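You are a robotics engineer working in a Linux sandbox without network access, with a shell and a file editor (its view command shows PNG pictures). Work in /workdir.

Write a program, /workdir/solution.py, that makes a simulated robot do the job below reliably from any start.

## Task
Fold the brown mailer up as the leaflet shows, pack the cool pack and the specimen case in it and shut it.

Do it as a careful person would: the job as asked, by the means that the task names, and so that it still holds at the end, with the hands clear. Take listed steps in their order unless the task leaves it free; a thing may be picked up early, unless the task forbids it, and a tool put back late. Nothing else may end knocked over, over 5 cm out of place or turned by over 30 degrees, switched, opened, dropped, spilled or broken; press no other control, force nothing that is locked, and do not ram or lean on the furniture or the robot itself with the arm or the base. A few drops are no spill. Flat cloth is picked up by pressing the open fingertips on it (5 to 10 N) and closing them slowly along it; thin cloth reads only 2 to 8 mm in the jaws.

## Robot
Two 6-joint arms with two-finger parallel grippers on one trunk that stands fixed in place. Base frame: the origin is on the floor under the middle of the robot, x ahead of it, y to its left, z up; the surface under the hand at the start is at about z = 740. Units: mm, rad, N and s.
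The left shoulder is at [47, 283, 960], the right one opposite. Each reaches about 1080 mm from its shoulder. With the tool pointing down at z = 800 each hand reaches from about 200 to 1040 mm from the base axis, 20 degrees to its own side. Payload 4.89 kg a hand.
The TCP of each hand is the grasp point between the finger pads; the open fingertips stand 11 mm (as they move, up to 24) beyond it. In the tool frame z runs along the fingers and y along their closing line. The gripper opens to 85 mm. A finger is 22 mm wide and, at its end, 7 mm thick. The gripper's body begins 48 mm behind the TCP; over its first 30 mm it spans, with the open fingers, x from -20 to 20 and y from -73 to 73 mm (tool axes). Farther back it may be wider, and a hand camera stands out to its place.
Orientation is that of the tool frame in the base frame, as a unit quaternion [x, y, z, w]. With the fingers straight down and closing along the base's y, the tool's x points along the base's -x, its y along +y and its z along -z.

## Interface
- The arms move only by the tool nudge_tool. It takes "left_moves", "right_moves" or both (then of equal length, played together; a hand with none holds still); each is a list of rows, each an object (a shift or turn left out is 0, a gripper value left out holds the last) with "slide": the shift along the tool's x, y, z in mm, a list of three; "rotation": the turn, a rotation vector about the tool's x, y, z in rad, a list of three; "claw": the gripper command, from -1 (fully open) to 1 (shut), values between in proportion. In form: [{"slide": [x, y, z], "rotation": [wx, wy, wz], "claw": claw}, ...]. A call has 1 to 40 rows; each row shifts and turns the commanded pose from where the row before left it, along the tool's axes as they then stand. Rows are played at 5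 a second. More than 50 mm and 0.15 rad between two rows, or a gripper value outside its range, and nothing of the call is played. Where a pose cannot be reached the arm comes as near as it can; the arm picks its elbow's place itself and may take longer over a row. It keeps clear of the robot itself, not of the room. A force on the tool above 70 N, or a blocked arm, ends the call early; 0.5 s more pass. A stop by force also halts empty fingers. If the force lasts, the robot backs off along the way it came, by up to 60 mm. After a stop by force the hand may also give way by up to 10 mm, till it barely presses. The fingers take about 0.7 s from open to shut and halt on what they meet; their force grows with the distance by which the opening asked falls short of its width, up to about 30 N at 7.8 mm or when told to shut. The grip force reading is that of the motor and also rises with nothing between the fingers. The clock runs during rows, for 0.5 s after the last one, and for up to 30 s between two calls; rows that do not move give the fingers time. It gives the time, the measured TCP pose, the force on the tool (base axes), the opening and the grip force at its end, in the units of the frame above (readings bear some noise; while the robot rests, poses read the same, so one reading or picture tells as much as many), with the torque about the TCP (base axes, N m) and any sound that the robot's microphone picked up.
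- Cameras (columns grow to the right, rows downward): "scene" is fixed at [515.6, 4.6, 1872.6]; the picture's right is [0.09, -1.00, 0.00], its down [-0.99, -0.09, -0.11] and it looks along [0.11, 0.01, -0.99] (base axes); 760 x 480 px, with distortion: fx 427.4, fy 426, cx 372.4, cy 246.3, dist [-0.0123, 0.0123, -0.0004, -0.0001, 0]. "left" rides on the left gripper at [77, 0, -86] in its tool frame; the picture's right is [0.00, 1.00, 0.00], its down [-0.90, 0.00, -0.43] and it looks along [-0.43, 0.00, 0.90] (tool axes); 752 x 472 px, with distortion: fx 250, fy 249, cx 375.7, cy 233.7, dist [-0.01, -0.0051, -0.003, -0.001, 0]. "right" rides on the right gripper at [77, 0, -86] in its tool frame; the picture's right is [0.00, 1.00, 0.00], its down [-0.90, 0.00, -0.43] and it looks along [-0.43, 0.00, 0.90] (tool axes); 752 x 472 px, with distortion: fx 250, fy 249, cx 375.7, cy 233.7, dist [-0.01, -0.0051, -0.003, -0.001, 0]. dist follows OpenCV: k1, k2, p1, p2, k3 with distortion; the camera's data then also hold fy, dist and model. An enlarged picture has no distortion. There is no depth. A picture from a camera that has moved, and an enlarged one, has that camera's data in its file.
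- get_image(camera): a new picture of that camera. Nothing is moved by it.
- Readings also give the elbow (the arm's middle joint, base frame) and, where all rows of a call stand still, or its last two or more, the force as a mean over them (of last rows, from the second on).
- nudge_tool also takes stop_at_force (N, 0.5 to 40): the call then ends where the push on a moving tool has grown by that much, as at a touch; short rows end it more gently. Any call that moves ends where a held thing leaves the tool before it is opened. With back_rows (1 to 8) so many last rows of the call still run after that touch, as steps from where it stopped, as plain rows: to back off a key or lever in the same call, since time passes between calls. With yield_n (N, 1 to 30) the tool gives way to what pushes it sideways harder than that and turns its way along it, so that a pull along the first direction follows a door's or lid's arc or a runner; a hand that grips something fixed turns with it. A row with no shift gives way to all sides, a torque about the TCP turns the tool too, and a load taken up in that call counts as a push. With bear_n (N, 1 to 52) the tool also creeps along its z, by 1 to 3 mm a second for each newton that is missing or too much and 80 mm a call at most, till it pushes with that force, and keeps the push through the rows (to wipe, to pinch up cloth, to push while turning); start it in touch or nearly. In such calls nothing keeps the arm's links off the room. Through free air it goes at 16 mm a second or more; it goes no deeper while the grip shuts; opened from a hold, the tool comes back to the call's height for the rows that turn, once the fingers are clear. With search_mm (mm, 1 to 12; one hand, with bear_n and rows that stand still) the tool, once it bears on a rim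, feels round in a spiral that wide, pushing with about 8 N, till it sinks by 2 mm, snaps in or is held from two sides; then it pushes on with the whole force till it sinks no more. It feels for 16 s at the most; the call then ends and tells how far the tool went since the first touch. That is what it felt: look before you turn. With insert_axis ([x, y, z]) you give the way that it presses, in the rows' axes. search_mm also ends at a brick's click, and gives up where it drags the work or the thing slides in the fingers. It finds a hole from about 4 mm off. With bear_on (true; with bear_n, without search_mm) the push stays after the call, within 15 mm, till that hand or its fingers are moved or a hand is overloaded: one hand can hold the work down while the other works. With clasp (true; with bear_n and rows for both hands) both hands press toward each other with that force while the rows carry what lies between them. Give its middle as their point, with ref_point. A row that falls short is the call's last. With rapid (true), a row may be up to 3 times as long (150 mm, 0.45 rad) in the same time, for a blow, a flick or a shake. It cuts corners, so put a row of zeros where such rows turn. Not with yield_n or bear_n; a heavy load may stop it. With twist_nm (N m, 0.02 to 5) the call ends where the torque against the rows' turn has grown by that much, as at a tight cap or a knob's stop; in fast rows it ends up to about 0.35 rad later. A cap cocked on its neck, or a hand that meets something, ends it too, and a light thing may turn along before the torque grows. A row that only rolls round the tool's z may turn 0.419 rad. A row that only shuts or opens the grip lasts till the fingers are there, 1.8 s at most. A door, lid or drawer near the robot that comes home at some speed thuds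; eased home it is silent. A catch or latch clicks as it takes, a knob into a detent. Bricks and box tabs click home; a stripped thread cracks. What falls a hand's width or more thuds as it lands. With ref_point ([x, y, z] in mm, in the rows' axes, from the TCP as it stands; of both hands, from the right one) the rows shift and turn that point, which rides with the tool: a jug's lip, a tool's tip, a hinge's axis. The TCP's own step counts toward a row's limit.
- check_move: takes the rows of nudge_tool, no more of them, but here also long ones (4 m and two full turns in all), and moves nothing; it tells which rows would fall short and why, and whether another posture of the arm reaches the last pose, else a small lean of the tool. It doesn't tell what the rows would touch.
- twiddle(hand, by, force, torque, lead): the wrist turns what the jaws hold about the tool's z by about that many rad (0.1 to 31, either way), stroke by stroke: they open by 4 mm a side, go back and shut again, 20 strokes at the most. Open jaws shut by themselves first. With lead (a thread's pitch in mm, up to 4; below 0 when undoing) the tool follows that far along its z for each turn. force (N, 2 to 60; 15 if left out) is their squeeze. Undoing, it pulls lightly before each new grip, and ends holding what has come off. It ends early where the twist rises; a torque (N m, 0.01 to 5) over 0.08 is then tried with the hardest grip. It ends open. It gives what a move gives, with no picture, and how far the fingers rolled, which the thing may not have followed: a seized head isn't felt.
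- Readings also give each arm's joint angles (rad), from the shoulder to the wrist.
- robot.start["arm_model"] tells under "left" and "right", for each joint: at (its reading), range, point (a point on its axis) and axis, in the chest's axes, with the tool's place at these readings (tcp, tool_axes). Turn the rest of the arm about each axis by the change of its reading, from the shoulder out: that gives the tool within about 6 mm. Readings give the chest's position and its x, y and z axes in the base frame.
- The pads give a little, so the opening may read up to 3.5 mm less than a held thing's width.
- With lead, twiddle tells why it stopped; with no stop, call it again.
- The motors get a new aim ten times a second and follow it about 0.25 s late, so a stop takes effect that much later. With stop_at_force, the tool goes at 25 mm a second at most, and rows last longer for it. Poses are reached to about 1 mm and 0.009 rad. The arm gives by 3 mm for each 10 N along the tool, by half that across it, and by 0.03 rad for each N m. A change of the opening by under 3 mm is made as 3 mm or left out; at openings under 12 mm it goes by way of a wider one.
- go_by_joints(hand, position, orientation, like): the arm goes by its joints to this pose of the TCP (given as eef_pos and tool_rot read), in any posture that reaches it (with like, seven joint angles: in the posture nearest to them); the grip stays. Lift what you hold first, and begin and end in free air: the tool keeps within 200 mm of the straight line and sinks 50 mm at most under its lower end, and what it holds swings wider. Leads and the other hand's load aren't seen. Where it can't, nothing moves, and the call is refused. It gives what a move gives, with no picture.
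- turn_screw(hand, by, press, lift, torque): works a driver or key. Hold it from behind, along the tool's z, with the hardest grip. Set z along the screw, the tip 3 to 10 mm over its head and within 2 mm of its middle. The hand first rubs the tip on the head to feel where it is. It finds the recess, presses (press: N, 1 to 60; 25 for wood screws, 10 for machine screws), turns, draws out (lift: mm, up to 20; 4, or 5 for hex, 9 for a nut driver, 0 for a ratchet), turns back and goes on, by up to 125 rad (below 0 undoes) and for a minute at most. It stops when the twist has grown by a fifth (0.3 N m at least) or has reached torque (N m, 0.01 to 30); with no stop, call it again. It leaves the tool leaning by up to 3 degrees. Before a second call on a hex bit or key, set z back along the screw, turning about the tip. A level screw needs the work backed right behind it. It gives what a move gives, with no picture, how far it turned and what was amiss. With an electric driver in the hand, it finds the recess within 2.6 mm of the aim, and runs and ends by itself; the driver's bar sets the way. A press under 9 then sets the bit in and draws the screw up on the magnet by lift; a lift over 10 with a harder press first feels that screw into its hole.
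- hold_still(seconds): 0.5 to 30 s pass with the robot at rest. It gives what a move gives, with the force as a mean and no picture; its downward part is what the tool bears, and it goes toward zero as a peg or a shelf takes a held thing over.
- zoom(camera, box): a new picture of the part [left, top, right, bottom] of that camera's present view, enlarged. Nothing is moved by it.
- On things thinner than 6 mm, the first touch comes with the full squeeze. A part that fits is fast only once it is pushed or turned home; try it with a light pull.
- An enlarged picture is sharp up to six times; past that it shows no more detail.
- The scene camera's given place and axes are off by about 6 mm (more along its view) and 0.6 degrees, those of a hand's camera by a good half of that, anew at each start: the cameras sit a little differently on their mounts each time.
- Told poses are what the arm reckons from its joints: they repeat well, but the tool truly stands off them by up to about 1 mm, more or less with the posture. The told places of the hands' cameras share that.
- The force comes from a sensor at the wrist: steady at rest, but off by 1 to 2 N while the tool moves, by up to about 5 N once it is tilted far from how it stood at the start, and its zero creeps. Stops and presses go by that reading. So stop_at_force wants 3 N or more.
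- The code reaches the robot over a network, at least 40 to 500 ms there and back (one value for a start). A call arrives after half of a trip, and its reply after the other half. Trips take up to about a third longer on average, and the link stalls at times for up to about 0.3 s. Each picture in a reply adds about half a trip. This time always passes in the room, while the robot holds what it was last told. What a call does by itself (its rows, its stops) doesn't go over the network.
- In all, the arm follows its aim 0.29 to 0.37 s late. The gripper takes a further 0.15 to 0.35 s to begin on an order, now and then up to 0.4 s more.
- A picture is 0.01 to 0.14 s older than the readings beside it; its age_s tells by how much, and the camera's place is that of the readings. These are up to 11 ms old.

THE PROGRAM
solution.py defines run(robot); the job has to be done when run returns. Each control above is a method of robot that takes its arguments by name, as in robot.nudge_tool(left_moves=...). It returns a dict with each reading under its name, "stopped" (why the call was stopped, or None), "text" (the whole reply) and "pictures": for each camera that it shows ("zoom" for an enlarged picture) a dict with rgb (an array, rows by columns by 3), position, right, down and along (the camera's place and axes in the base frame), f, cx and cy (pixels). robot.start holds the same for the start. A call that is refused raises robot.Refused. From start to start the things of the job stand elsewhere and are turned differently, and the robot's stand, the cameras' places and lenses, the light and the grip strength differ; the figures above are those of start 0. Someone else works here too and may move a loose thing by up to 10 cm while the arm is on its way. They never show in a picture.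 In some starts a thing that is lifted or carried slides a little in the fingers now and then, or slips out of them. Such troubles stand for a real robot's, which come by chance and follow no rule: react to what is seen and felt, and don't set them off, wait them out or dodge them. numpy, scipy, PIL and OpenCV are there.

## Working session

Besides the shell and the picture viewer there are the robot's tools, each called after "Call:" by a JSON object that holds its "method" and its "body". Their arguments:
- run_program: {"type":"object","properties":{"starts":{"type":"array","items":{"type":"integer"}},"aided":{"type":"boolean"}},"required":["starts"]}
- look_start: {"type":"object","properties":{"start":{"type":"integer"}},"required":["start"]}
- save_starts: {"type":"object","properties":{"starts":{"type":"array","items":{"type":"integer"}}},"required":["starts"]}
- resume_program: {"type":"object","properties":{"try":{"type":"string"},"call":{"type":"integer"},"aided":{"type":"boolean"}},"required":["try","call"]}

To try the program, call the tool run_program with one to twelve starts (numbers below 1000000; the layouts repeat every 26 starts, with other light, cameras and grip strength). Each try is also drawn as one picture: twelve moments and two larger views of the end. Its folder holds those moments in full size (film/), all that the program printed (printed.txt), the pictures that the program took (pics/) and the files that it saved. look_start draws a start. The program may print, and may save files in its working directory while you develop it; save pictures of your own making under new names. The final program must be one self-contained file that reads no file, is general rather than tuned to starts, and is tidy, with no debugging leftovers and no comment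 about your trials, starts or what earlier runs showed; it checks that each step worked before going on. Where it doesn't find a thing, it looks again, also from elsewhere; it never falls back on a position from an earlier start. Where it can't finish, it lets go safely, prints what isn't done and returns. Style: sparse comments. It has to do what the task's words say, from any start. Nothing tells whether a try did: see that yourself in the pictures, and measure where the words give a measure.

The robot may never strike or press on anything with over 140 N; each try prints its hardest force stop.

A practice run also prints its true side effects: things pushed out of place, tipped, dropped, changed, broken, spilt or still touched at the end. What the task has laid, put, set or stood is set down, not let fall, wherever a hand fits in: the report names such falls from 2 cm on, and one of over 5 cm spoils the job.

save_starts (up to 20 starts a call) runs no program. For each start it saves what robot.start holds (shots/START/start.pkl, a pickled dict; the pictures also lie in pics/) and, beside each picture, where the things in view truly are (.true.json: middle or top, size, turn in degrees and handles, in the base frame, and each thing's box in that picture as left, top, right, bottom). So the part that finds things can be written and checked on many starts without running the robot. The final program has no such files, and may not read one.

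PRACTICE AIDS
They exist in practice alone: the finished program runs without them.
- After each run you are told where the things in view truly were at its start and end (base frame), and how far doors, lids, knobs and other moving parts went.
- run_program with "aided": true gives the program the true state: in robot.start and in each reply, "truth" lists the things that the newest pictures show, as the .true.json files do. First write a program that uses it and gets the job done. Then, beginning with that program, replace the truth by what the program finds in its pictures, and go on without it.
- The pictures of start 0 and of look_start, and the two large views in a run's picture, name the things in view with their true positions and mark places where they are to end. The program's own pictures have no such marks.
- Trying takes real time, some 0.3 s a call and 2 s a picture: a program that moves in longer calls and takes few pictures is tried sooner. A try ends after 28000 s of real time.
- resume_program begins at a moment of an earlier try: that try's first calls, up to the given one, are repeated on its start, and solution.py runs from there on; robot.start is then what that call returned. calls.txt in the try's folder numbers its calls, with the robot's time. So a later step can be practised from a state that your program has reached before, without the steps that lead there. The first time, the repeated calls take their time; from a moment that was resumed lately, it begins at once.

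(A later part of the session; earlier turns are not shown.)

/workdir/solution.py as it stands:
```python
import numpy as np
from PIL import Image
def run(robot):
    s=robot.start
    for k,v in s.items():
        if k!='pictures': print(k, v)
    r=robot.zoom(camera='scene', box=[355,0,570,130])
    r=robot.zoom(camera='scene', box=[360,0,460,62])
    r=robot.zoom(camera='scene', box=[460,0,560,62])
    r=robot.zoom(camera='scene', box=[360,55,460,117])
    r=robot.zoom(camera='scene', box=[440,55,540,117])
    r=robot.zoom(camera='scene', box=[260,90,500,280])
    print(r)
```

View /tmp/a.png

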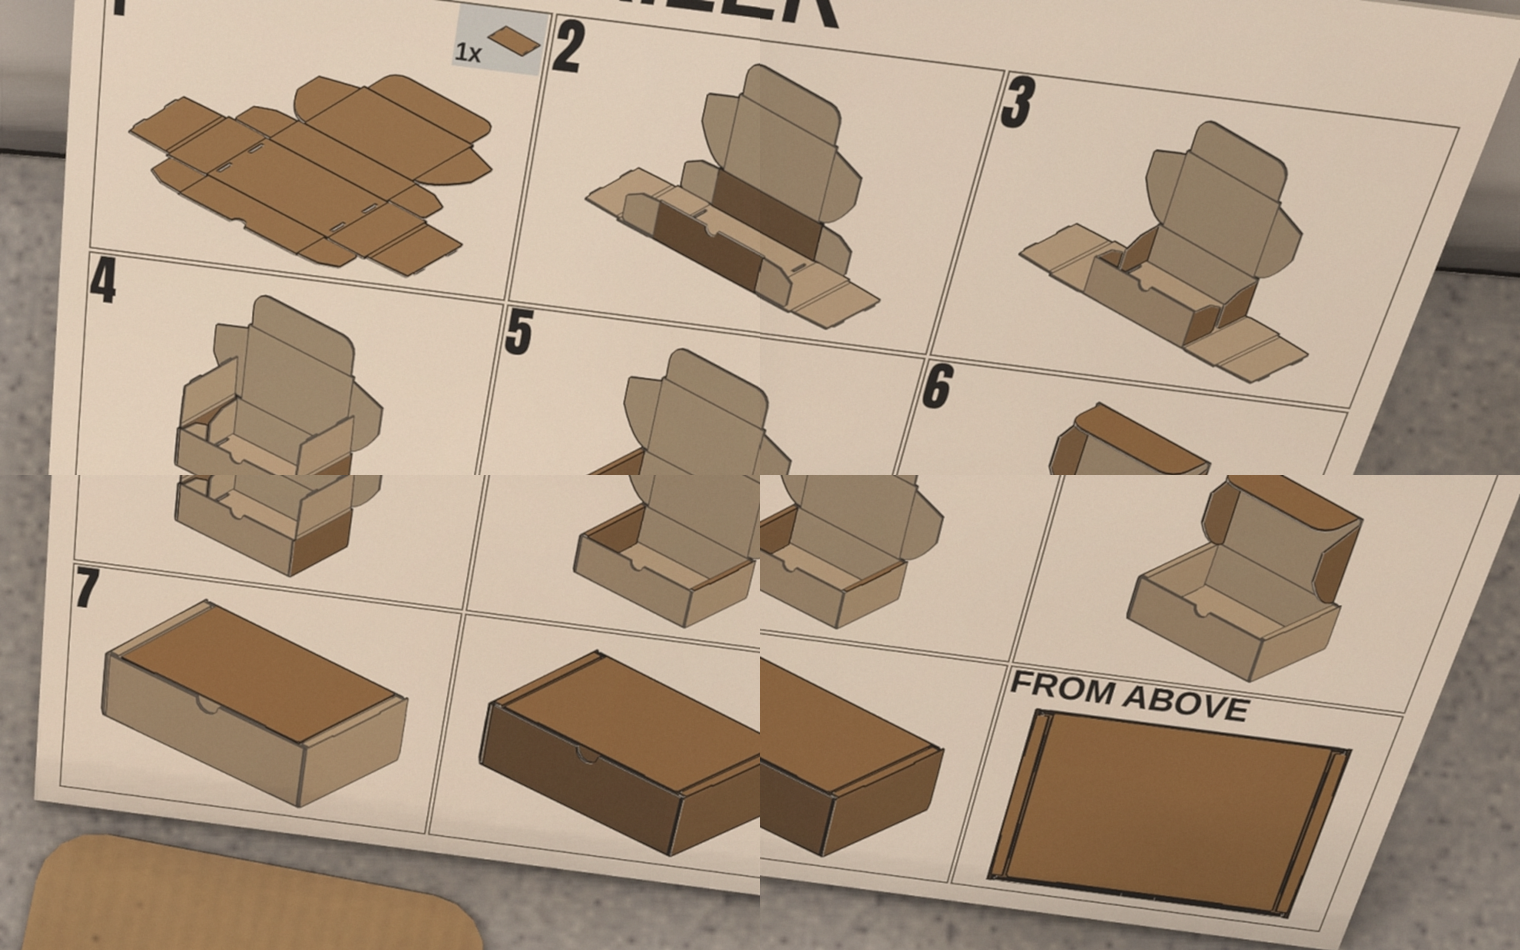

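View /tmp/b.png

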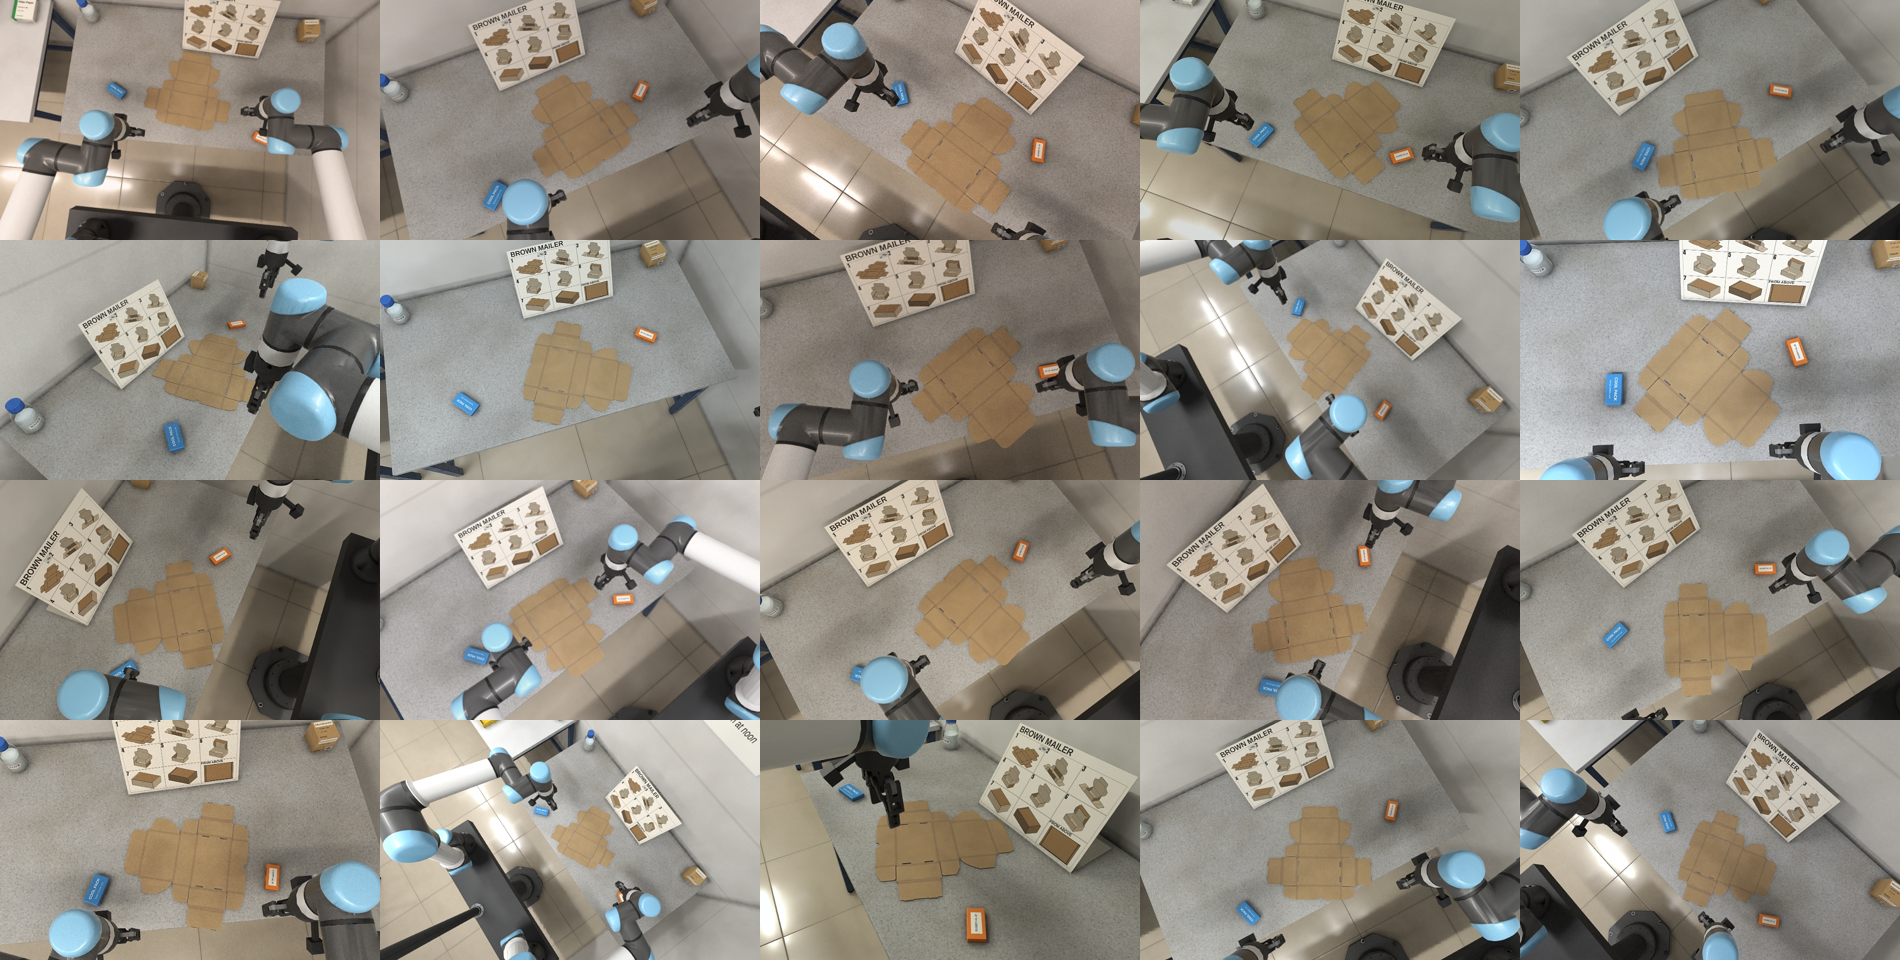

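```bash
mkdir -p /workdir/dev && cd /workdir/dev && cat > base0.py <<'E'
import time
import numpy as np
import cv2
from scipy.spatial.transform import Rotation as Rot
np.set_printoptions(precision=1, suppress=True, linewidth=200)
DOWN = np.diag([-1.0, 1.0, -1.0])
def rx(d): return Rot.from_euler('x', d, degrees=True).as_matrix()
def ry(d): return Rot.from_euler('y', d, degrees=True).as_matrix()
def rz(d): return Rot.from_euler('z', d, degrees=True).as_matrix()
def V(*a): return np.array(a, float)
class Bot:
    def __init__(s, robot):
        s.r = robot; s.last = robot.start
        s.cmd = {}
        for h in ('left','right'): s.sync(h)
    def pose(s, h):
        return np.array(s.last[h+'_eef_pos'], float), Rot.from_quat(s.last[h+'_tool_rot']).as_matrix()
    def sync(s, h): s.cmd[h] = s.pose(h)
    def rows(s, h, path, step, turn):
        p, R = s.cmd[h]; out = []
        for w in path:
            q, Q = w[0], w[1]; claw = w[2] if len(w) > 2 else None
            rv = Rot.from_matrix(R.T @ Q).as_rotvec()
            n = max(1, int(np.ceil(np.linalg.norm(q-p)/step)), int(np.ceil(np.linalg.norm(rv)/turn)))
            d = (q-p)/n
            for i in range(n):
                row = {'slide': (R.T@d).tolist(), 'rotation': (rv/n).tolist()}
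                if claw is not None: row['claw'] = claw
                out.append(row); R = R @ Rot.from_rotvec(rv/n).as_matrix()
            p = q
        return out, (p, R)
    def go(s, left=None, right=None, step=40, turn=0.14, **kw):
        rows = {}
        for h, path in (('left', left), ('right', right)):
            if path is not None: rows[h], s.cmd[h] = s.rows(h, path, step, turn)
        n = max(len(v) for v in rows.values())
        for h in rows: rows[h] += [{'slide':[0,0,0]}]*(n-len(rows[h]))
        for i in range(0, n, 40):
            t=time.time()
            s.last = s.r.nudge_tool(**{h+'_moves': v[i:i+40] for h, v in rows.items()}, **kw)
            s.dt=time.time()-t
            if s.last['stopped']:
                for h in rows: s.sync(h)
                break
        return s.last
    def show(s, tag=''):
        l = s.last
        print(tag, 't', l['time_s'], l['stopped'], list(l['pictures']), ' | '.join(f"{h[0]} {l[h+'_eef_pos']} F{l[h+'_force']} g{l[h+'_finger_gap']}" for h in ('left','right')))
    def truth(s, cam='scene'):
        r = s.r.get_image(camera=cam)
        return {t['name'].replace('brown mailer ',''): t for t in r['truth']}
E
cat > e1.py <<'E'
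def run(robot):
    b=Bot(robot)
    b.go(left=[(V(600,350,1000),DOWN)], right=[(V(780,-30,960),DOWN@ry(-25))]); b.show('a'); print(b.dt)
    print(b.last['text']); print([k for k in b.last])
    T=b.truth('right'); print(list(T))
    b.go(right=[(V(880,0,900),DOWN@ry(25))]); b.show('a'); print(b.dt)
    T=b.truth('right')
    for k,v in T.items(): print(k,v)
    b.go(right=[(V(720,-100,850),DOWN@ry(25))]); b.show('a')
    T=b.truth('right')
    b.go(right=[(V(760,150,850),DOWN@ry(25))]); b.show('a')
    T=b.truth('right')
    b.go(right=[(V(743,31,950),DOWN@ry(25))]); b.show('a')
    T=b.truth('right')
    b.go(right=[(V(743,-31,950),DOWN)]); b.show('a')
    print(robot.check_move(right_moves=[{'slide':[0,400,0]}]))
E
cat > mk.sh <<'E'
#!/bin/bash
cd /workdir/dev; cat "$@" > ../solution.py
E
chmod +x mk.sh; ./mk.sh base0.py e1.py
```

```text
(no output)
```

Call:
{"method": "run_program", "body": {"starts": [0], "aided": true}}

```text
start 0: the program ran to its end; ended at 14 s after 12 calls; force stops 0; side effects: none; picture: runs/003_start0/film.png
truly, at the start (base frame, mm): brown mailer middle [743.0, 31.0, 741.0], turned -96.0 degrees; cool pack middle [784.0, 419.0, 749.0], turned -119.0 degrees; brown mailer inside top [747.0, 31.0, 743.0], turned -96.0 degrees; specimen case middle [597.0, -372.0, 749.0], turned -109.0 degrees; brown mailer right inner wall middle [723.0, -164.0, 741.0], turned to 0.0 degrees (shut 90.0, open 0.0); brown mailer right wall top middle [726.0, -131.0, 741.0], turned to 0.0 degrees (shut 90.0, open 0.0); brown mailer right outer wall middle [730.0, -97.0, 741.0], turned to 0.0 degrees (shut 90.0, open 0.0); brown mailer right front ear middle [640.0, -81.0, 741.0], turned to -0.0 degrees (shut 90.0, open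 0.0); brown mailer right back ear middle [820.0, -100.0, 741.0], turned to 0.0 degrees (shut 90.0, open 0.0); brown mailer left front ear middle [665.0, 162.0, 741.0], turned to -0.0 degrees (shut 90.0, open 0.0); brown mailer right lid wing middle [914.0, -97.0, 741.0], turned to 0.0 degrees (shut 90.0, open 0.0); brown mailer left inner wall middle [763.0, 226.0, 741.0], turned to 0.0 degrees (shut 90.0, open 0.0); brown mailer left wall top middle [760.0, 193.0, 741.0], turned to 0.0 degrees (shut 90.0, open 0.0); brown mailer front wall middle [652.0, 40.0, 741.0], turned to 0.0 degrees (shut 90.0, open 0.0); brown mailer left outer wall middle [756.0, 159.0, 741.0], turned to 0.0 degrees (shut 90.0, open 0.0); brown mailer back wall middle [835.0, 21.0, 741.0], turned to -0.0 degrees (shut 90.0, open 0.0)
truly, at the end (base frame, mm): brown mailer middle [743.0, 31.0, 741.0], turned -96.0 degrees; cool pack middle [784.0, 419.0, 749.0], turned -119.0 degrees; brown mailer inside top [747.0, 31.0, 743.0], turned -96.0 degrees; specimen case middle [597.0, -372.0, 749.0], turned -109.0 degrees; brown mailer right outer wall middle [730.0, -97.0, 741.0], turned to 0.0 degrees (shut 90.0, open 0.0); brown mailer right front ear middle [640.0, -81.0, 741.0], turned to -0.0 degrees (shut 90.0, open 0.0); brown mailer right wall top middle [726.0, -131.0, 741.0], turned to 0.0 degrees (shut 90.0, open 0.0); brown mailer front wall middle [652.0, 40.0, 741.0], turned to 0.0 degrees (shut 90.0, open 0.0); brown mailer right inner wall middle [723.0, -164.0, 741.0], turned to 0.0 degrees (shut 90.0, open 0.0); brown mailer right back ear middle [820.0, -100.0, 741.0], turned to 0.0 degrees (shut 90.0, open 0.0); brown mailer back wall middle [835.0, 21.0, 741.0], turned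 to -0.0 degrees (shut 90.0, open 0.0); brown mailer left front ear middle [665.0, 162.0, 741.0], turned to -0.0 degrees (shut 90.0, open 0.0); brown mailer left outer wall middle [756.0, 159.0, 741.0], turned to 0.0 degrees (shut 90.0, open 0.0); brown mailer right lid wing middle [914.0, -97.0, 741.0], turned to 0.0 degrees (shut 90.0, open 0.0); brown mailer lid middle [924.0, 12.0, 741.0], turned to -0.0 degrees (shut 90.0, open 0.0); brown mailer left back ear middle [846.0, 143.0, 741.0], turned to 0.0 degrees (shut 90.0, open 0.0)
truly, parts that move: brown mailer right inner wall turns from 90 (shut) to 0 (open) degrees: 0 at the start, 0 to 0 on the way, 0 at the end; brown mailer right wall top turns from 90 (shut) to 0 (open) degrees: 0 at the start, 0 to 0 on the way, 0 at the end; brown mailer right outer wall turns from 90 (shut) to 0 (open) degrees: 0 at the start, 0 to 0 on the way, 0 at the end; brown mailer right front ear turns from 90 (shut) to 0 (open) degrees: -0 at the start, -0 to -0 on the way, -0 at the end; brown mailer right back ear turns from 90 (shut) to 0 (open) degrees: 0 at the start, 0 to 0 on the way, 0 at the end; brown mailer left front ear turns from 90 (shut) to 0 (open) degrees: -0 at the start, -0 to -0 on the way, -0 at the end; brown mailer right lid wing turns from 90 (shut) to 0 (open) degrees: 0 at the start, 0 to 0 on the way, 0 at the end; brown mailer left inner wall turns from 90 (shut) to 0 (open) degrees: 0 at the start, 0 to 0 on the way, 0 at the end
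.0]}, {'name': 'brown mailer right outer wall', 'centre': [730.0, -97.0, 741.0], 'moves': 'turns', 'axis': [-0.99, 0.1, 0.0], 'pivot': [733.0, -67.0, 741.0], 'now': 0.0, 'shut_open': [90.0, 0.0]}, {'name': 'brown mailer right front ear', 'centre': [640.0, -81.0, 741.0], 'handles': [[642.0, -104.0, 741.0]], 'moves': 'turns', 'axis': [-0.99, 0.1, 0.0], 'pivot': [641.0, -54.0, 741.0], 'now': -0.0, 'shut_open': [90.0, 0.0]}, {'name': 'brown mailer right wall top', 'centre': [726.0, -131.0, 741.0], 'moves': 'turns', 'axis': [-0.99, 0.1, 0.0], 'pivot': [726.0, -127.0, 741.0], 'now': 0.0, 'shut_open': [90.0, 0.0]}, {'name': 'brown mailer front wall', 'centre': [652.0, 40.0, 741.0], 'moves': 'turns', 'axis': [0.1, 0.99, 0.0], 'pivot': [682.0, 37.0, 741.0], 'now': 0.0, 'shut_open': [90.0, 0.0]}, {'name': 'brown mailer right inner wall', 'centre': [723.0, -164.0, 741.0], 'handles': [[720.0, -186.0, 741.0]], 'moves': 'turns', 'axis': [-0.99, 0.1, 0.0], 'pivot': [726.0, -134.0, 741.0], 'now': 0.0, 'shut_open': [90.0, 0.0]}, {'name': 'brown mailer right back ear', 'centre': [820.0, -100.0, 741.0], 'handles': [[814.0, -122.0, 741.0]], 'moves': 'turns', 'axis': [-0.99, 0.1, 0.0], 'pivot': [825.0, -73.0, 741.0], 'now': 0.0, 'shut_open': [90.0, 0.0]}, {'name': 'brown mailer back wall', 'centre': [835.0, 21.0, 741.0], 'moves': 'turns', 'axis': [-0.1, -0.99, 0.0], 'pivot': [804.0, 25.0, 741.0], 'now': -0.0, 'shut_open': [90.0, 0.0]}, {'name': 'brown mailer left front ear', 'centre': [665.0, 162.0, 741.0], 'handles': [[672.0, 184.0, 741.0]], 'moves': 'turns', 'axis': [0.99, -0.1, 0.0], 'pivot': [660.0, 135.0, 741.0], 'now': -0.0, 'shut_open': [90.0, 0.0]}, {'name': 'brown mailer left outer wall', 'centre': [756.0, 159.0, 741.0], 'moves': 'turns', 'axis': [0.99, -0.1, 0.0], 'pivot': [753.0,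 129.0, 741.0], 'now': 0.0, 'shut_open': [90.0, 0.0]}, {'name': 'brown mailer right lid wing', 'centre': [914.0, -97.0, 741.0], 'handles': [[925.0, -120.0, 741.0]], 'moves': 'turns', 'axis': [-0.99, 0.1, 0.0], 'pivot': [914.0, -74.0, 741.0], 'now': 0.0, 'shut_open': [90.0, 0.0]}, {'name': 'brown mailer lid', 'centre': [924.0, 12.0, 741.0], 'moves': 'turns', 'axis': [-0.1, -0.99, 0.0], 'pivot': [865.0, 18.0, 741.0], 'now': -0.0, 'shut_open': [90.0, 0.0]}, {'name': 'brown mailer left back ear', 'centre': [846.0, 143.0, 741.0], 'handles': [[844.0, 166.0, 741.0]], 'moves': 'turns', 'axis': [0.99, -0.1, 0.0], 'pivot': [845.0, 116.0, 741.0], 'now': 0.0, 'shut_open': [90.0, 0.0]}], 'pictures': {}}
```

```bash
cd /workdir; cut -c1-330 runs/003_start0/printed.txt | grep -v "^left_\|^right_"; cat runs/003_start0/calls.txt | cut -c1-200; ls runs/003_start0/pics; cat > dev/sheet.py <<'E'
import sys
from PIL import Image
out=sys.argv[1]; cols=int(sys.argv[2]); sc=float(sys.argv[3]); fs=sys.argv[4:]
w,h=int(760*sc),int(480*sc)
W=Image.new('RGB',(w*cols,h*((len(fs)+cols-1)//cols)))
for k,f in enumerate(fs): W.paste(Image.open(f).convert('RGB').resize((w,h),Image.LANCZOS),((k%cols)*w,(k//cols)*h))
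W.save(out)
E
python3 dev/sheet.py /tmp/a.png 2 1 $(ls runs/003_start0/pics/*right.png | tail -4)
```

```text
a t 2.9 None [] l [599.6, 350.1, 999.7] F[-0.8, -0.2, 0.0] g85.1 | r [780.9, -30.5, 960.1] F[0.4, 0.6, -1.0] g85.1
2.978778600692749
time_s: 2.9
left joints allow a turn about the tool's z of: [2.793, -3.142]
right joints allow a turn about the tool's z of: [2.618, -3.316]
chest position: [-0.0, 0.2, 960.2]
chest axes: [[1.0, 0.0, 0.0], [0.0, 1.0, 0.0], [0.0, 0.0, 1.0]]
['stopped', 'text', 'time_s', 'left_eef_pos', 'left_tool_rot', 'left_force', 'left_moment', 'left_finger_gap', 'left_grasp_force', 'left_joint angles', 'left_elbow', 'right_eef_pos', 'right_tool_rot', 'right_force', 'right_moment', 'right_finger_gap', 'right_grasp_force', 'right_joint angles', 'right_elbow', "left joints allow a
['brown mailer', 'cool pack', 'inside', 'specimen case', 'back wall', 'right back ear', 'right outer wall', 'right wall top', 'right inner wall', 'front wall', 'right lid wing', 'right front ear', 'lid', 'left back ear', 'left outer wall', 'left lid wing']
a t 4.6 None [] l [600.4, 350.3, 999.9] F[0.1, -0.4, -0.7] g85.1 | r [840.0, -12.0, 923.1] F[0.0, -0.2, -0.9] g85.1
1.9314308166503906
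brown mailer {'name': 'brown mailer', 'centre': [743.0, 31.0, 741.0], 'size': [196.0, 123.0, 3.0], 'yaw': -96.0, 'tilt': 0, 'foot_top_z': [740.0, 743.0]}
cool pack {'name': 'cool pack', 'centre': [784.0, 419.0, 749.0], 'size': [100.0, 52.0, 18.0], 'yaw': -119.0, 'tilt': 0, 'foot_top_z': [740.0, 758.0]}
inside {'name': 'brown mailer inside', 'top': [747.0, 31.0, 743.0], 'size': [152.0, 96.0], 'yaw': -96.0}
specimen case {'name': 'specimen case', 'centre': [597.0, -372.0, 749.0], 'size': [88.0, 44.0, 18.0], 'yaw': -109.0, 'tilt': 0, 'foot_top_z': [740.0, 758.0]}
back wall {'name': 'brown mailer back wall', 'centre': [835.0, 21.0, 741.0], 'moves': 'turns', 'axis': [-0.1, -0.99, 0.0], 'pivot': [804.0, 25.0, 741.0], 'now': -0.0, 'shut_open': [90.0, 0.0]}
lid {'name': 'brown mailer lid', 'centre': [924.0, 12.0, 741.0], 'moves': 'turns', 'axis': [-0.1, -0.99, 0.0], 'pivot': [865.0, 18.0, 741.0], 'now': -0.0, 'shut_open': [90.0, 0.0]}
right back ear {'name': 'brown mailer right back ear', 'centre': [820.0, -100.0, 741.0], 'handles': [[814.0, -122.0, 741.0]], 'moves': 'turns', 'axis': [-0.99, 0.1, 0.0], 'pivot': [825.0, -73.0, 741.0], 'now': 0.0, 'shut_open': [90.0, 0.0]}
right lid wing {'name': 'brown mailer right lid wing', 'centre': [914.0, -97.0, 741.0], 'handles': [[925.0, -120.0, 741.0]], 'moves': 'turns', 'axis': [-0.99, 0.1, 0.0], 'pivot': [914.0, -74.0, 741.0], 'now': 0.0, 'shut_open': [90.0, 0.0]}
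right outer wall {'name': 'brown mailer right outer wall', 'centre': [730.0, -97.0, 741.0], 'moves': 'turns', 'axis': [-0.99, 0.1, 0.0], 'pivot': [733.0, -67.0, 741.0], 'now': 0.0, 'shut_open': [90.0, 0.0]}
left back ear {'name': 'brown mailer left back ear', 'centre': [846.0, 143.0, 741.0], 'handles': [[844.0, 166.0, 741.0]], 'moves': 'turns', 'axis': [0.99, -0.1, 0.0], 'pivot': [845.0, 116.0, 741.0], 'now': 0.0, 'shut_open': [90.0, 0.0]}
right wall top {'name': 'brown mailer right wall top', 'centre': [726.0, -131.0, 741.0], 'moves': 'turns', 'axis': [-0.99, 0.1, 0.0], 'pivot': [726.0, -127.0, 741.0], 'now': 0.0, 'shut_open': [90.0, 0.0]}
left lid wing {'name': 'brown mailer left lid wing', 'centre': [937.0, 121.0, 741.0], 'handles': [[952.0, 141.0, 741.0]], 'moves': 'turns', 'axis': [0.99, -0.1, 0.0], 'pivot': [932.0, 99.0, 741.0], 'now': 0.0, 'shut_open': [90.0, 0.0]}
tuck flap {'name': 'brown mailer tuck flap', 'centre': [1011.0, 3.0, 741.0], 'handles': [[1030.0, 1.0, 741.0]], 'moves': 'turns', 'axis': [-0.1, -0.99, 0.0], 'pivot': [984.0, 6.0, 741.0], 'now': -0.0, 'shut_open': [90.0, 0.0]}
left outer wall {'name': 'brown mailer left outer wall', 'centre': [756.0, 159.0, 741.0], 'moves': 'turns', 'axis': [0.99, -0.1, 0.0], 'pivot': [753.0, 129.0, 741.0], 'now': 0.0, 'shut_open': [90.0, 0.0]}
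right inner wall {'name': 'brown mailer right inner wall', 'centre': [723.0, -164.0, 741.0], 'handles': [[720.0, -186.0, 741.0]], 'moves': 'turns', 'axis': [-0.99, 0.1, 0.0], 'pivot': [726.0, -134.0, 741.0], 'now': 0.0, 'shut_open': [90.0, 0.0]}
front wall {'name': 'brown mailer front wall', 'centre': [652.0, 40.0, 741.0], 'moves': 'turns', 'axis': [0.1, 0.99, 0.0], 'pivot': [682.0, 37.0, 741.0], 'now': 0.0, 'shut_open': [90.0, 0.0]}
a t 7.4 None [] l [600.0, 349.8, 1000.2] F[0.0, 0.1, -0.7] g85.1 | r [707.0, -110.6, 821.3] F[0.0, -0.3, 0.0] g85.1
a t 10.3 None [] l [600.0, 349.9, 1000.2] F[0.3, -0.8, -0.1] g85.1 | r [744.8, 137.7, 835.4] F[-0.3, -0.6, 0.1] g85.1
a t 12.7 None [] l [600.0, 350.3, 1000.1] F[0.0, -0.3, -0.9] g85.1 | r [693.9, 19.1, 924.3] F[0.0, -0.1, -0.2] g85.1
a t 14.2 None [] l [600.1, 350.1, 1000.1] F[0.4, -0.6, -0.5] g85.1 | r [694.3, -43.1, 924.0] F[0.4, 0.4, -0.4] g85.1
{'stopped': None, 'text': 'right hand would fall short: row 1 (row 1: the arm would meet the other arm; short by 106.0 mm and 0.0 rad; no clear posture reaches the last pose from here)', 'right hand would fall short': 'row 1 (row 1: the arm would meet the other arm; short by 106.0 mm and 0.0 rad; no clear posture reaches the las
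1 2.9 s nudge_tool
2 2.9 s get_image
3 4.6 s nudge_tool
4 4.7 s get_image
5 7.4 s nudge_tool
6 7.4 s get_image
7 10.3 s nudge_tool
8 10.4 s get_image
9 12.7 s nudge_tool
10 12.8 s get_image
11 14.2 s nudge_tool
12 14.3 s check_move
000_left.json
000_left.png
000_right.json
000_right.png
000_scene.json
000_scene.png
002_right.json
002_right.png
004_right.json
004_right.png
007_right.json
007_right.png
009_right.json
009_right.png
012_right.json
012_right.png
```

View /tmp/a.png

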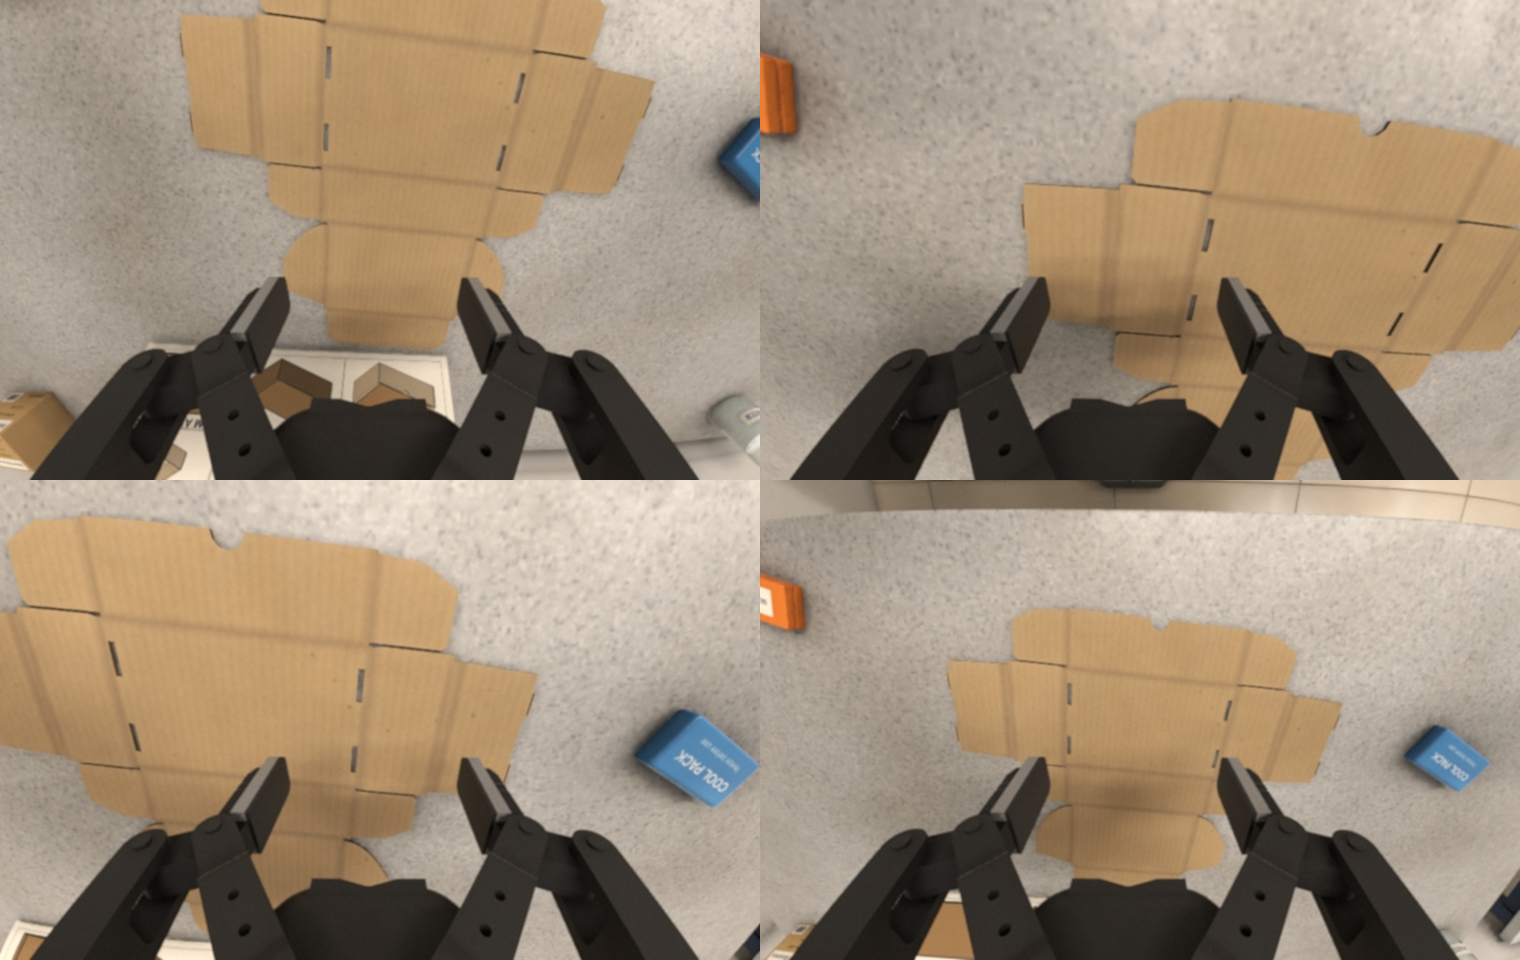

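```bash
cd /workdir/dev; cat > rect.py <<'E'
import json, numpy as np, cv2
from PIL import Image
def load(f):
    c=json.load(open(f.replace('.png','.json'))); c['rgb']=np.array(Image.open(f).convert('RGB')); return c
def proj(c,P):
    d=P-np.array(c['position']); z=d@np.array(c['along']); x=d@np.array(c['right'])/z; y=d@np.array(c['down'])/z
    k1,k2,p1,p2,k3=c.get('dist',[0]*5); r2=x*x+y*y; g=1+k1*r2+k2*r2*r2+k3*r2**3
    xd=x*g+2*p1*x*y+p2*(r2+2*x*x); yd=y*g+p1*(r2+2*y*y)+2*p2*x*y
    return np.stack([c['f']*xd+c['cx'],c.get('fy',c['f'])*yd+c['cy']],-1)
def rect(c,cen,yaw,ext,res,z=743):
    u=np.arange(ext[0],ext[1],res); v=np.arange(ext[3],ext[2],-res); U,W=np.meshgrid(u,v)
    a=np.radians(yaw); P=np.stack([cen[0]+U*np.cos(a)-W*np.sin(a),cen[1]+U*np.sin(a)+W*np.cos(a),U*0+z],-1)
    m=proj(c,P).astype(np.float32)
    return cv2.remap(c['rgb'],m[...,0],m[...,1],cv2.INTER_CUBIC)
def grid(im,ext,res,step=20):
    im=im.copy()
    for x in range(int(np.ceil(ext[0]/step)*step),int(ext[1]),step):
        X=int(round((x-ext[0])/res)); im[::4,X]=(0,0,255); cv2.putText(im,str(x),(X+1,10),0,0.35,(255,0,0))
    for y in range(int(np.ceil(ext[2]/step)*step)+step,int(ext[3]),step):
        Y=int(round((ext[3]-y)/res)); im[Y,::4]=(0,0,255); cv2.putText(im,str(y),(1,Y-1),0,0.35,(255,0,0))
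    return im
if __name__=='__main__':
    ext=(-240,240,-140,320)
    c=load('../runs/002_start0/pics/006_zoom.png')
    Image.fromarray(grid(rect(c,(743.2,31),-95.8,ext,0.4),ext,0.4)).save('/tmp/a.png')
E
python3 rect.py
```

```text
(no output)
```

View /tmp/a.png

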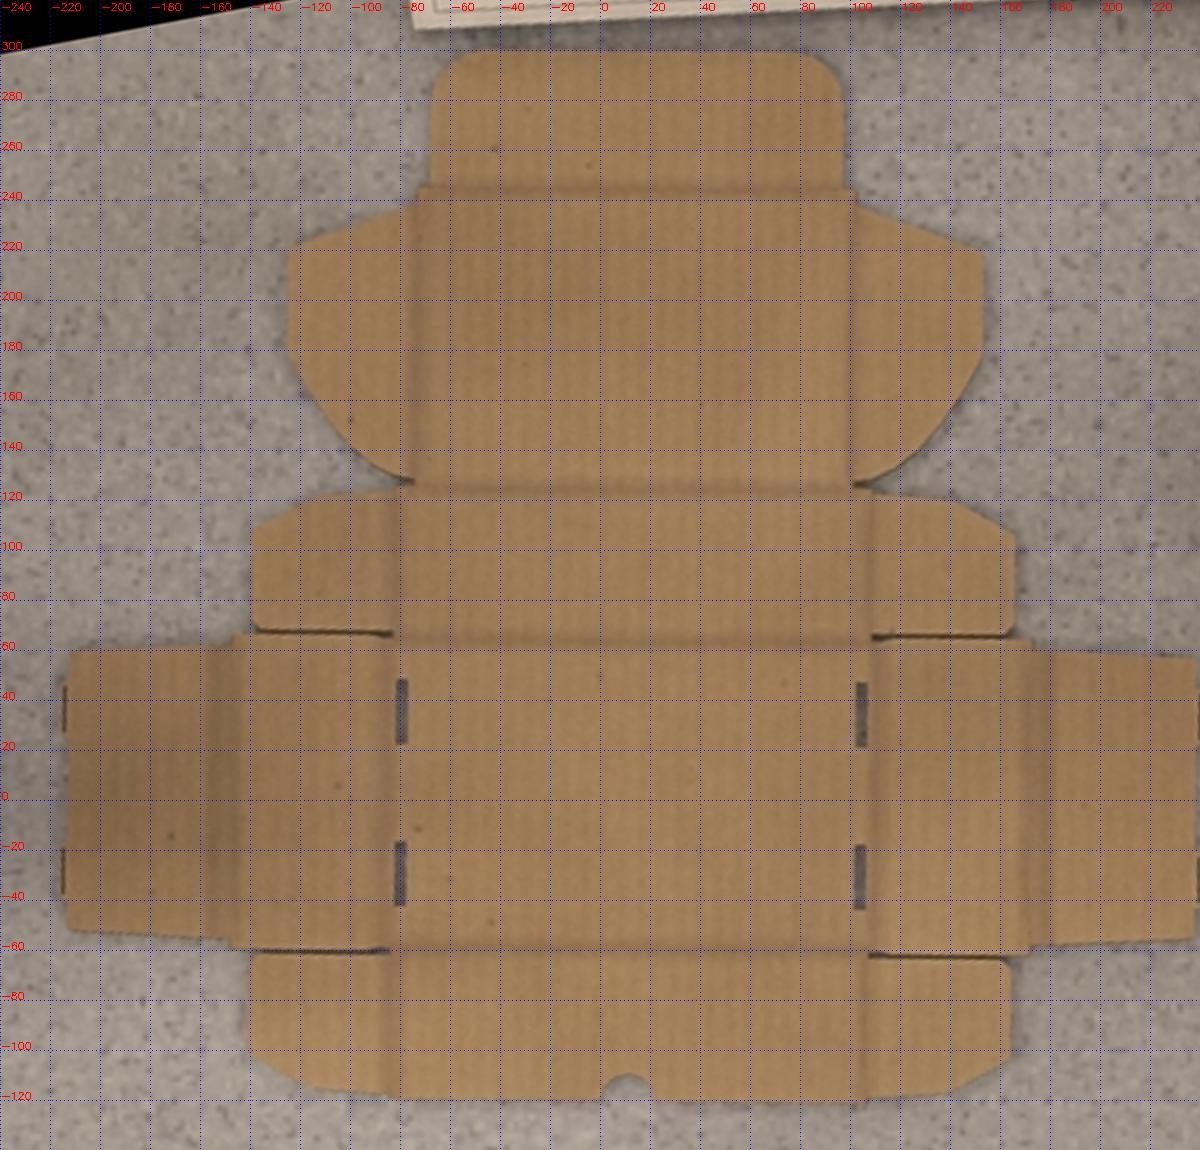

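```bash
cd /workdir/dev; cat > base1.py <<'E'
import time
import numpy as np
import cv2
from scipy.spatial.transform import Rotation as Rot
np.set_printoptions(precision=1, suppress=True, linewidth=200)
def rx(d): return Rot.from_euler('x', d, degrees=True).as_matrix()
def ry(d): return Rot.from_euler('y', d, degrees=True).as_matrix()
def rz(d): return Rot.from_euler('z', d, degrees=True).as_matrix()
def V(*a): return np.array(a, float)
def sin(d): return np.sin(np.radians(d))
def cos(d): return np.cos(np.radians(d))
DOWN = np.array([[0,-1,0],[-1,0,0],[0,0,-1.0]])   # in the mailer frame: camera at the front
def ori(yaw=0, right=0, back=0):
    "tool turned by yaw, then its body leant to the right and to the back"
    return ry(right) @ rx(-back) @ rz(yaw) @ DOWN
TIP=24.0
def tip(p, R, claw=None, off=(0,0,TIP)):
    return (np.array(p,float) - R@np.array(off,float), R, claw)
class Bot:
    def __init__(s, robot):
        s.r = robot; s.last = robot.start
        s.o=np.zeros(3); s.M=np.eye(3)
        s.cmd = {}
        for h in ('left','right'): s.sync(h)
    def frame(s, o, yaw):
        o=np.array(o,float); M=rz(yaw)
        for h,(p,R) in s.cmd.items(): s.cmd[h]=(M.T@(s.o+s.M@p-o), M.T@s.M@R)
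        s.o, s.M = o, M
    def pose(s, h):
        return s.M.T@(np.array(s.last[h+'_eef_pos'], float)-s.o), s.M.T@Rot.from_quat(s.last[h+'_tool_rot']).as_matrix()
    def tip(s,h,off=(0,0,TIP)):
        p,R=s.pose(h); return p+R@np.array(off,float)
    def force(s,h): return s.M.T@np.array(s.last[h+'_force'])
    def sync(s, h): s.cmd[h] = s.pose(h)
    def rows(s, h, path, step, turn):
        p, R = s.cmd[h]; out = []
        for w in path:
            q, Q = w[0], w[1]; claw = w[2] if len(w) > 2 else None
            rv = Rot.from_matrix(R.T @ Q).as_rotvec()
            n = max(1, int(np.ceil(np.linalg.norm(q-p)/step)), int(np.ceil(np.linalg.norm(rv)/turn)))
            d = (q-p)/n
            for i in range(n):
                row = {'slide': (R.T@d).tolist(), 'rotation': (rv/n).tolist()}
                if claw is not None: row['claw'] = claw
                out.append(row); R = R @ Rot.from_rotvec(rv/n).as_matrix()
            p = q
        return out, (p, R)
    def go(s, left=None, right=None, step=40, turn=0.14, **kw):
        rows = {}
        for h, path in (('left', left), ('right', right)):
            if path is not None: rows[h], s.cmd[h] = s.rows(h, path, step, turn)
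        n = max(len(v) for v in rows.values())
        for h in rows: rows[h] += [{'slide':[0,0,0]}]*(n-len(rows[h]))
        for i in range(0, n, 40):
            s.last = s.r.nudge_tool(**{h+'_moves': v[i:i+40] for h, v in rows.items()}, **kw)
            if s.last['stopped']: break
        for h in rows:
            p,R=s.pose(h); e=np.linalg.norm(p-s.cmd[h][0])
            if s.last['stopped'] or e>8 or 'bear_n' in kw:
                if not kw: print('  !!',h,'off by',p-s.cmd[h][0],s.last['stopped'],s.extra())
                s.sync(h)
        return s.last
    def extra(s):
        return [l for l in s.last['text'].split('\n') if not l.startswith(('left_','right_','chest','time_s','left joints','right joints'))]
    def rel(s,h,d,claw=None):
        p,R=s.cmd[h]; return (p+np.array(d,float),R,claw)
    def show(s, tag=''):
        l = s.last
        print(tag, 't', l['time_s'], ' | '.join(f"{h[0]} {s.tip(h)} F{s.force(h)} g{l[h+'_finger_gap']}" for h in ('left','right')), s.extra() or '')
    def truth(s, cam='scene', tag=''):
        r = s.r.get_image(camera=cam) if cam else s.last
        T={t['name'].replace('brown mailer ',''): t for t in r['truth']}
        m=T.get('brown mailer')
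        print('   ',tag,'truth',cam, (s.M.T@(np.array(m['centre'])-s.o), m['yaw'], m['tilt']) if m else '', {''.join(w[0] for w in k.split()) if k!='lid' else k:int(v['now']) for k,v in T.items() if 'now' in v and abs(v['now'])>0})
        return T
E
cat > e2.py <<'E'
def run(robot):
    b=Bot(robot); b.frame((743.2,31,740),-95.8)
    RL=ori(0,-25,10); RR=ori(0,25,-5)
    b.go(left=[tip((-50,20,60),RL,1)], right=[tip((50,-150,60),ori(),1)]); b.show('a')
    b.go(right=[tip((50,-150,15),ori())])
    b.go(right=[tip((50,-150,-10),ori())],step=2,stop_at_force=3); b.show('table')
    b.go(right=[b.rel('right',(0,0,0))]*3); b.show('rest')
    b.go(right=[b.rel('right',(0,0,-2))]); b.show('-2')
    b.go(right=[b.rel('right',(0,0,0))]*3); b.show('rest')
    b.go(right=[b.rel('right',(0,0,2))]); b.show('+2')
    b.go(right=[b.rel('right',(0,0,1))]); b.show('+1')
    z=b.tip('right')[2]
    b.go(left=[tip((-50,20,20),RL)])
    b.go(left=[tip((-50,20,-5),RL)],step=2,stop_at_force=5); b.show('floor')
    b.go(left=[b.rel('left',(0,0,-3))]); b.show('press')
    b.go(right=[b.rel('right',(0,30,0))],step=2,stop_at_force=4); b.show('edge')
    b.truth('right')
    p=b.tip('right')
    for a in (3,6,10,20,30,45,60):
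        b.go(right=[tip(p+V(0,60.5*(1-cos(a))+0.5,60.5*sin(a)*0.9),ori())],step=3); b.show(a); b.truth(None)
        if a in (10,30,60): b.truth('right')
    b.truth('scene')
    for y,zz in ((-61.5,45),(-45,40),(-30,30)):
        b.go(right=[tip((50,y-3-11,zz),ori())],step=4); b.show('push'); b.truth('right')
        b.go(right=[tip((50,-130,zz),ori())],step=10); b.show('off'); b.truth('right')
    robot.hold_still(seconds=20); b.truth('right')
E
./mk.sh base1.py e2.py
```

```text
(no output)
```

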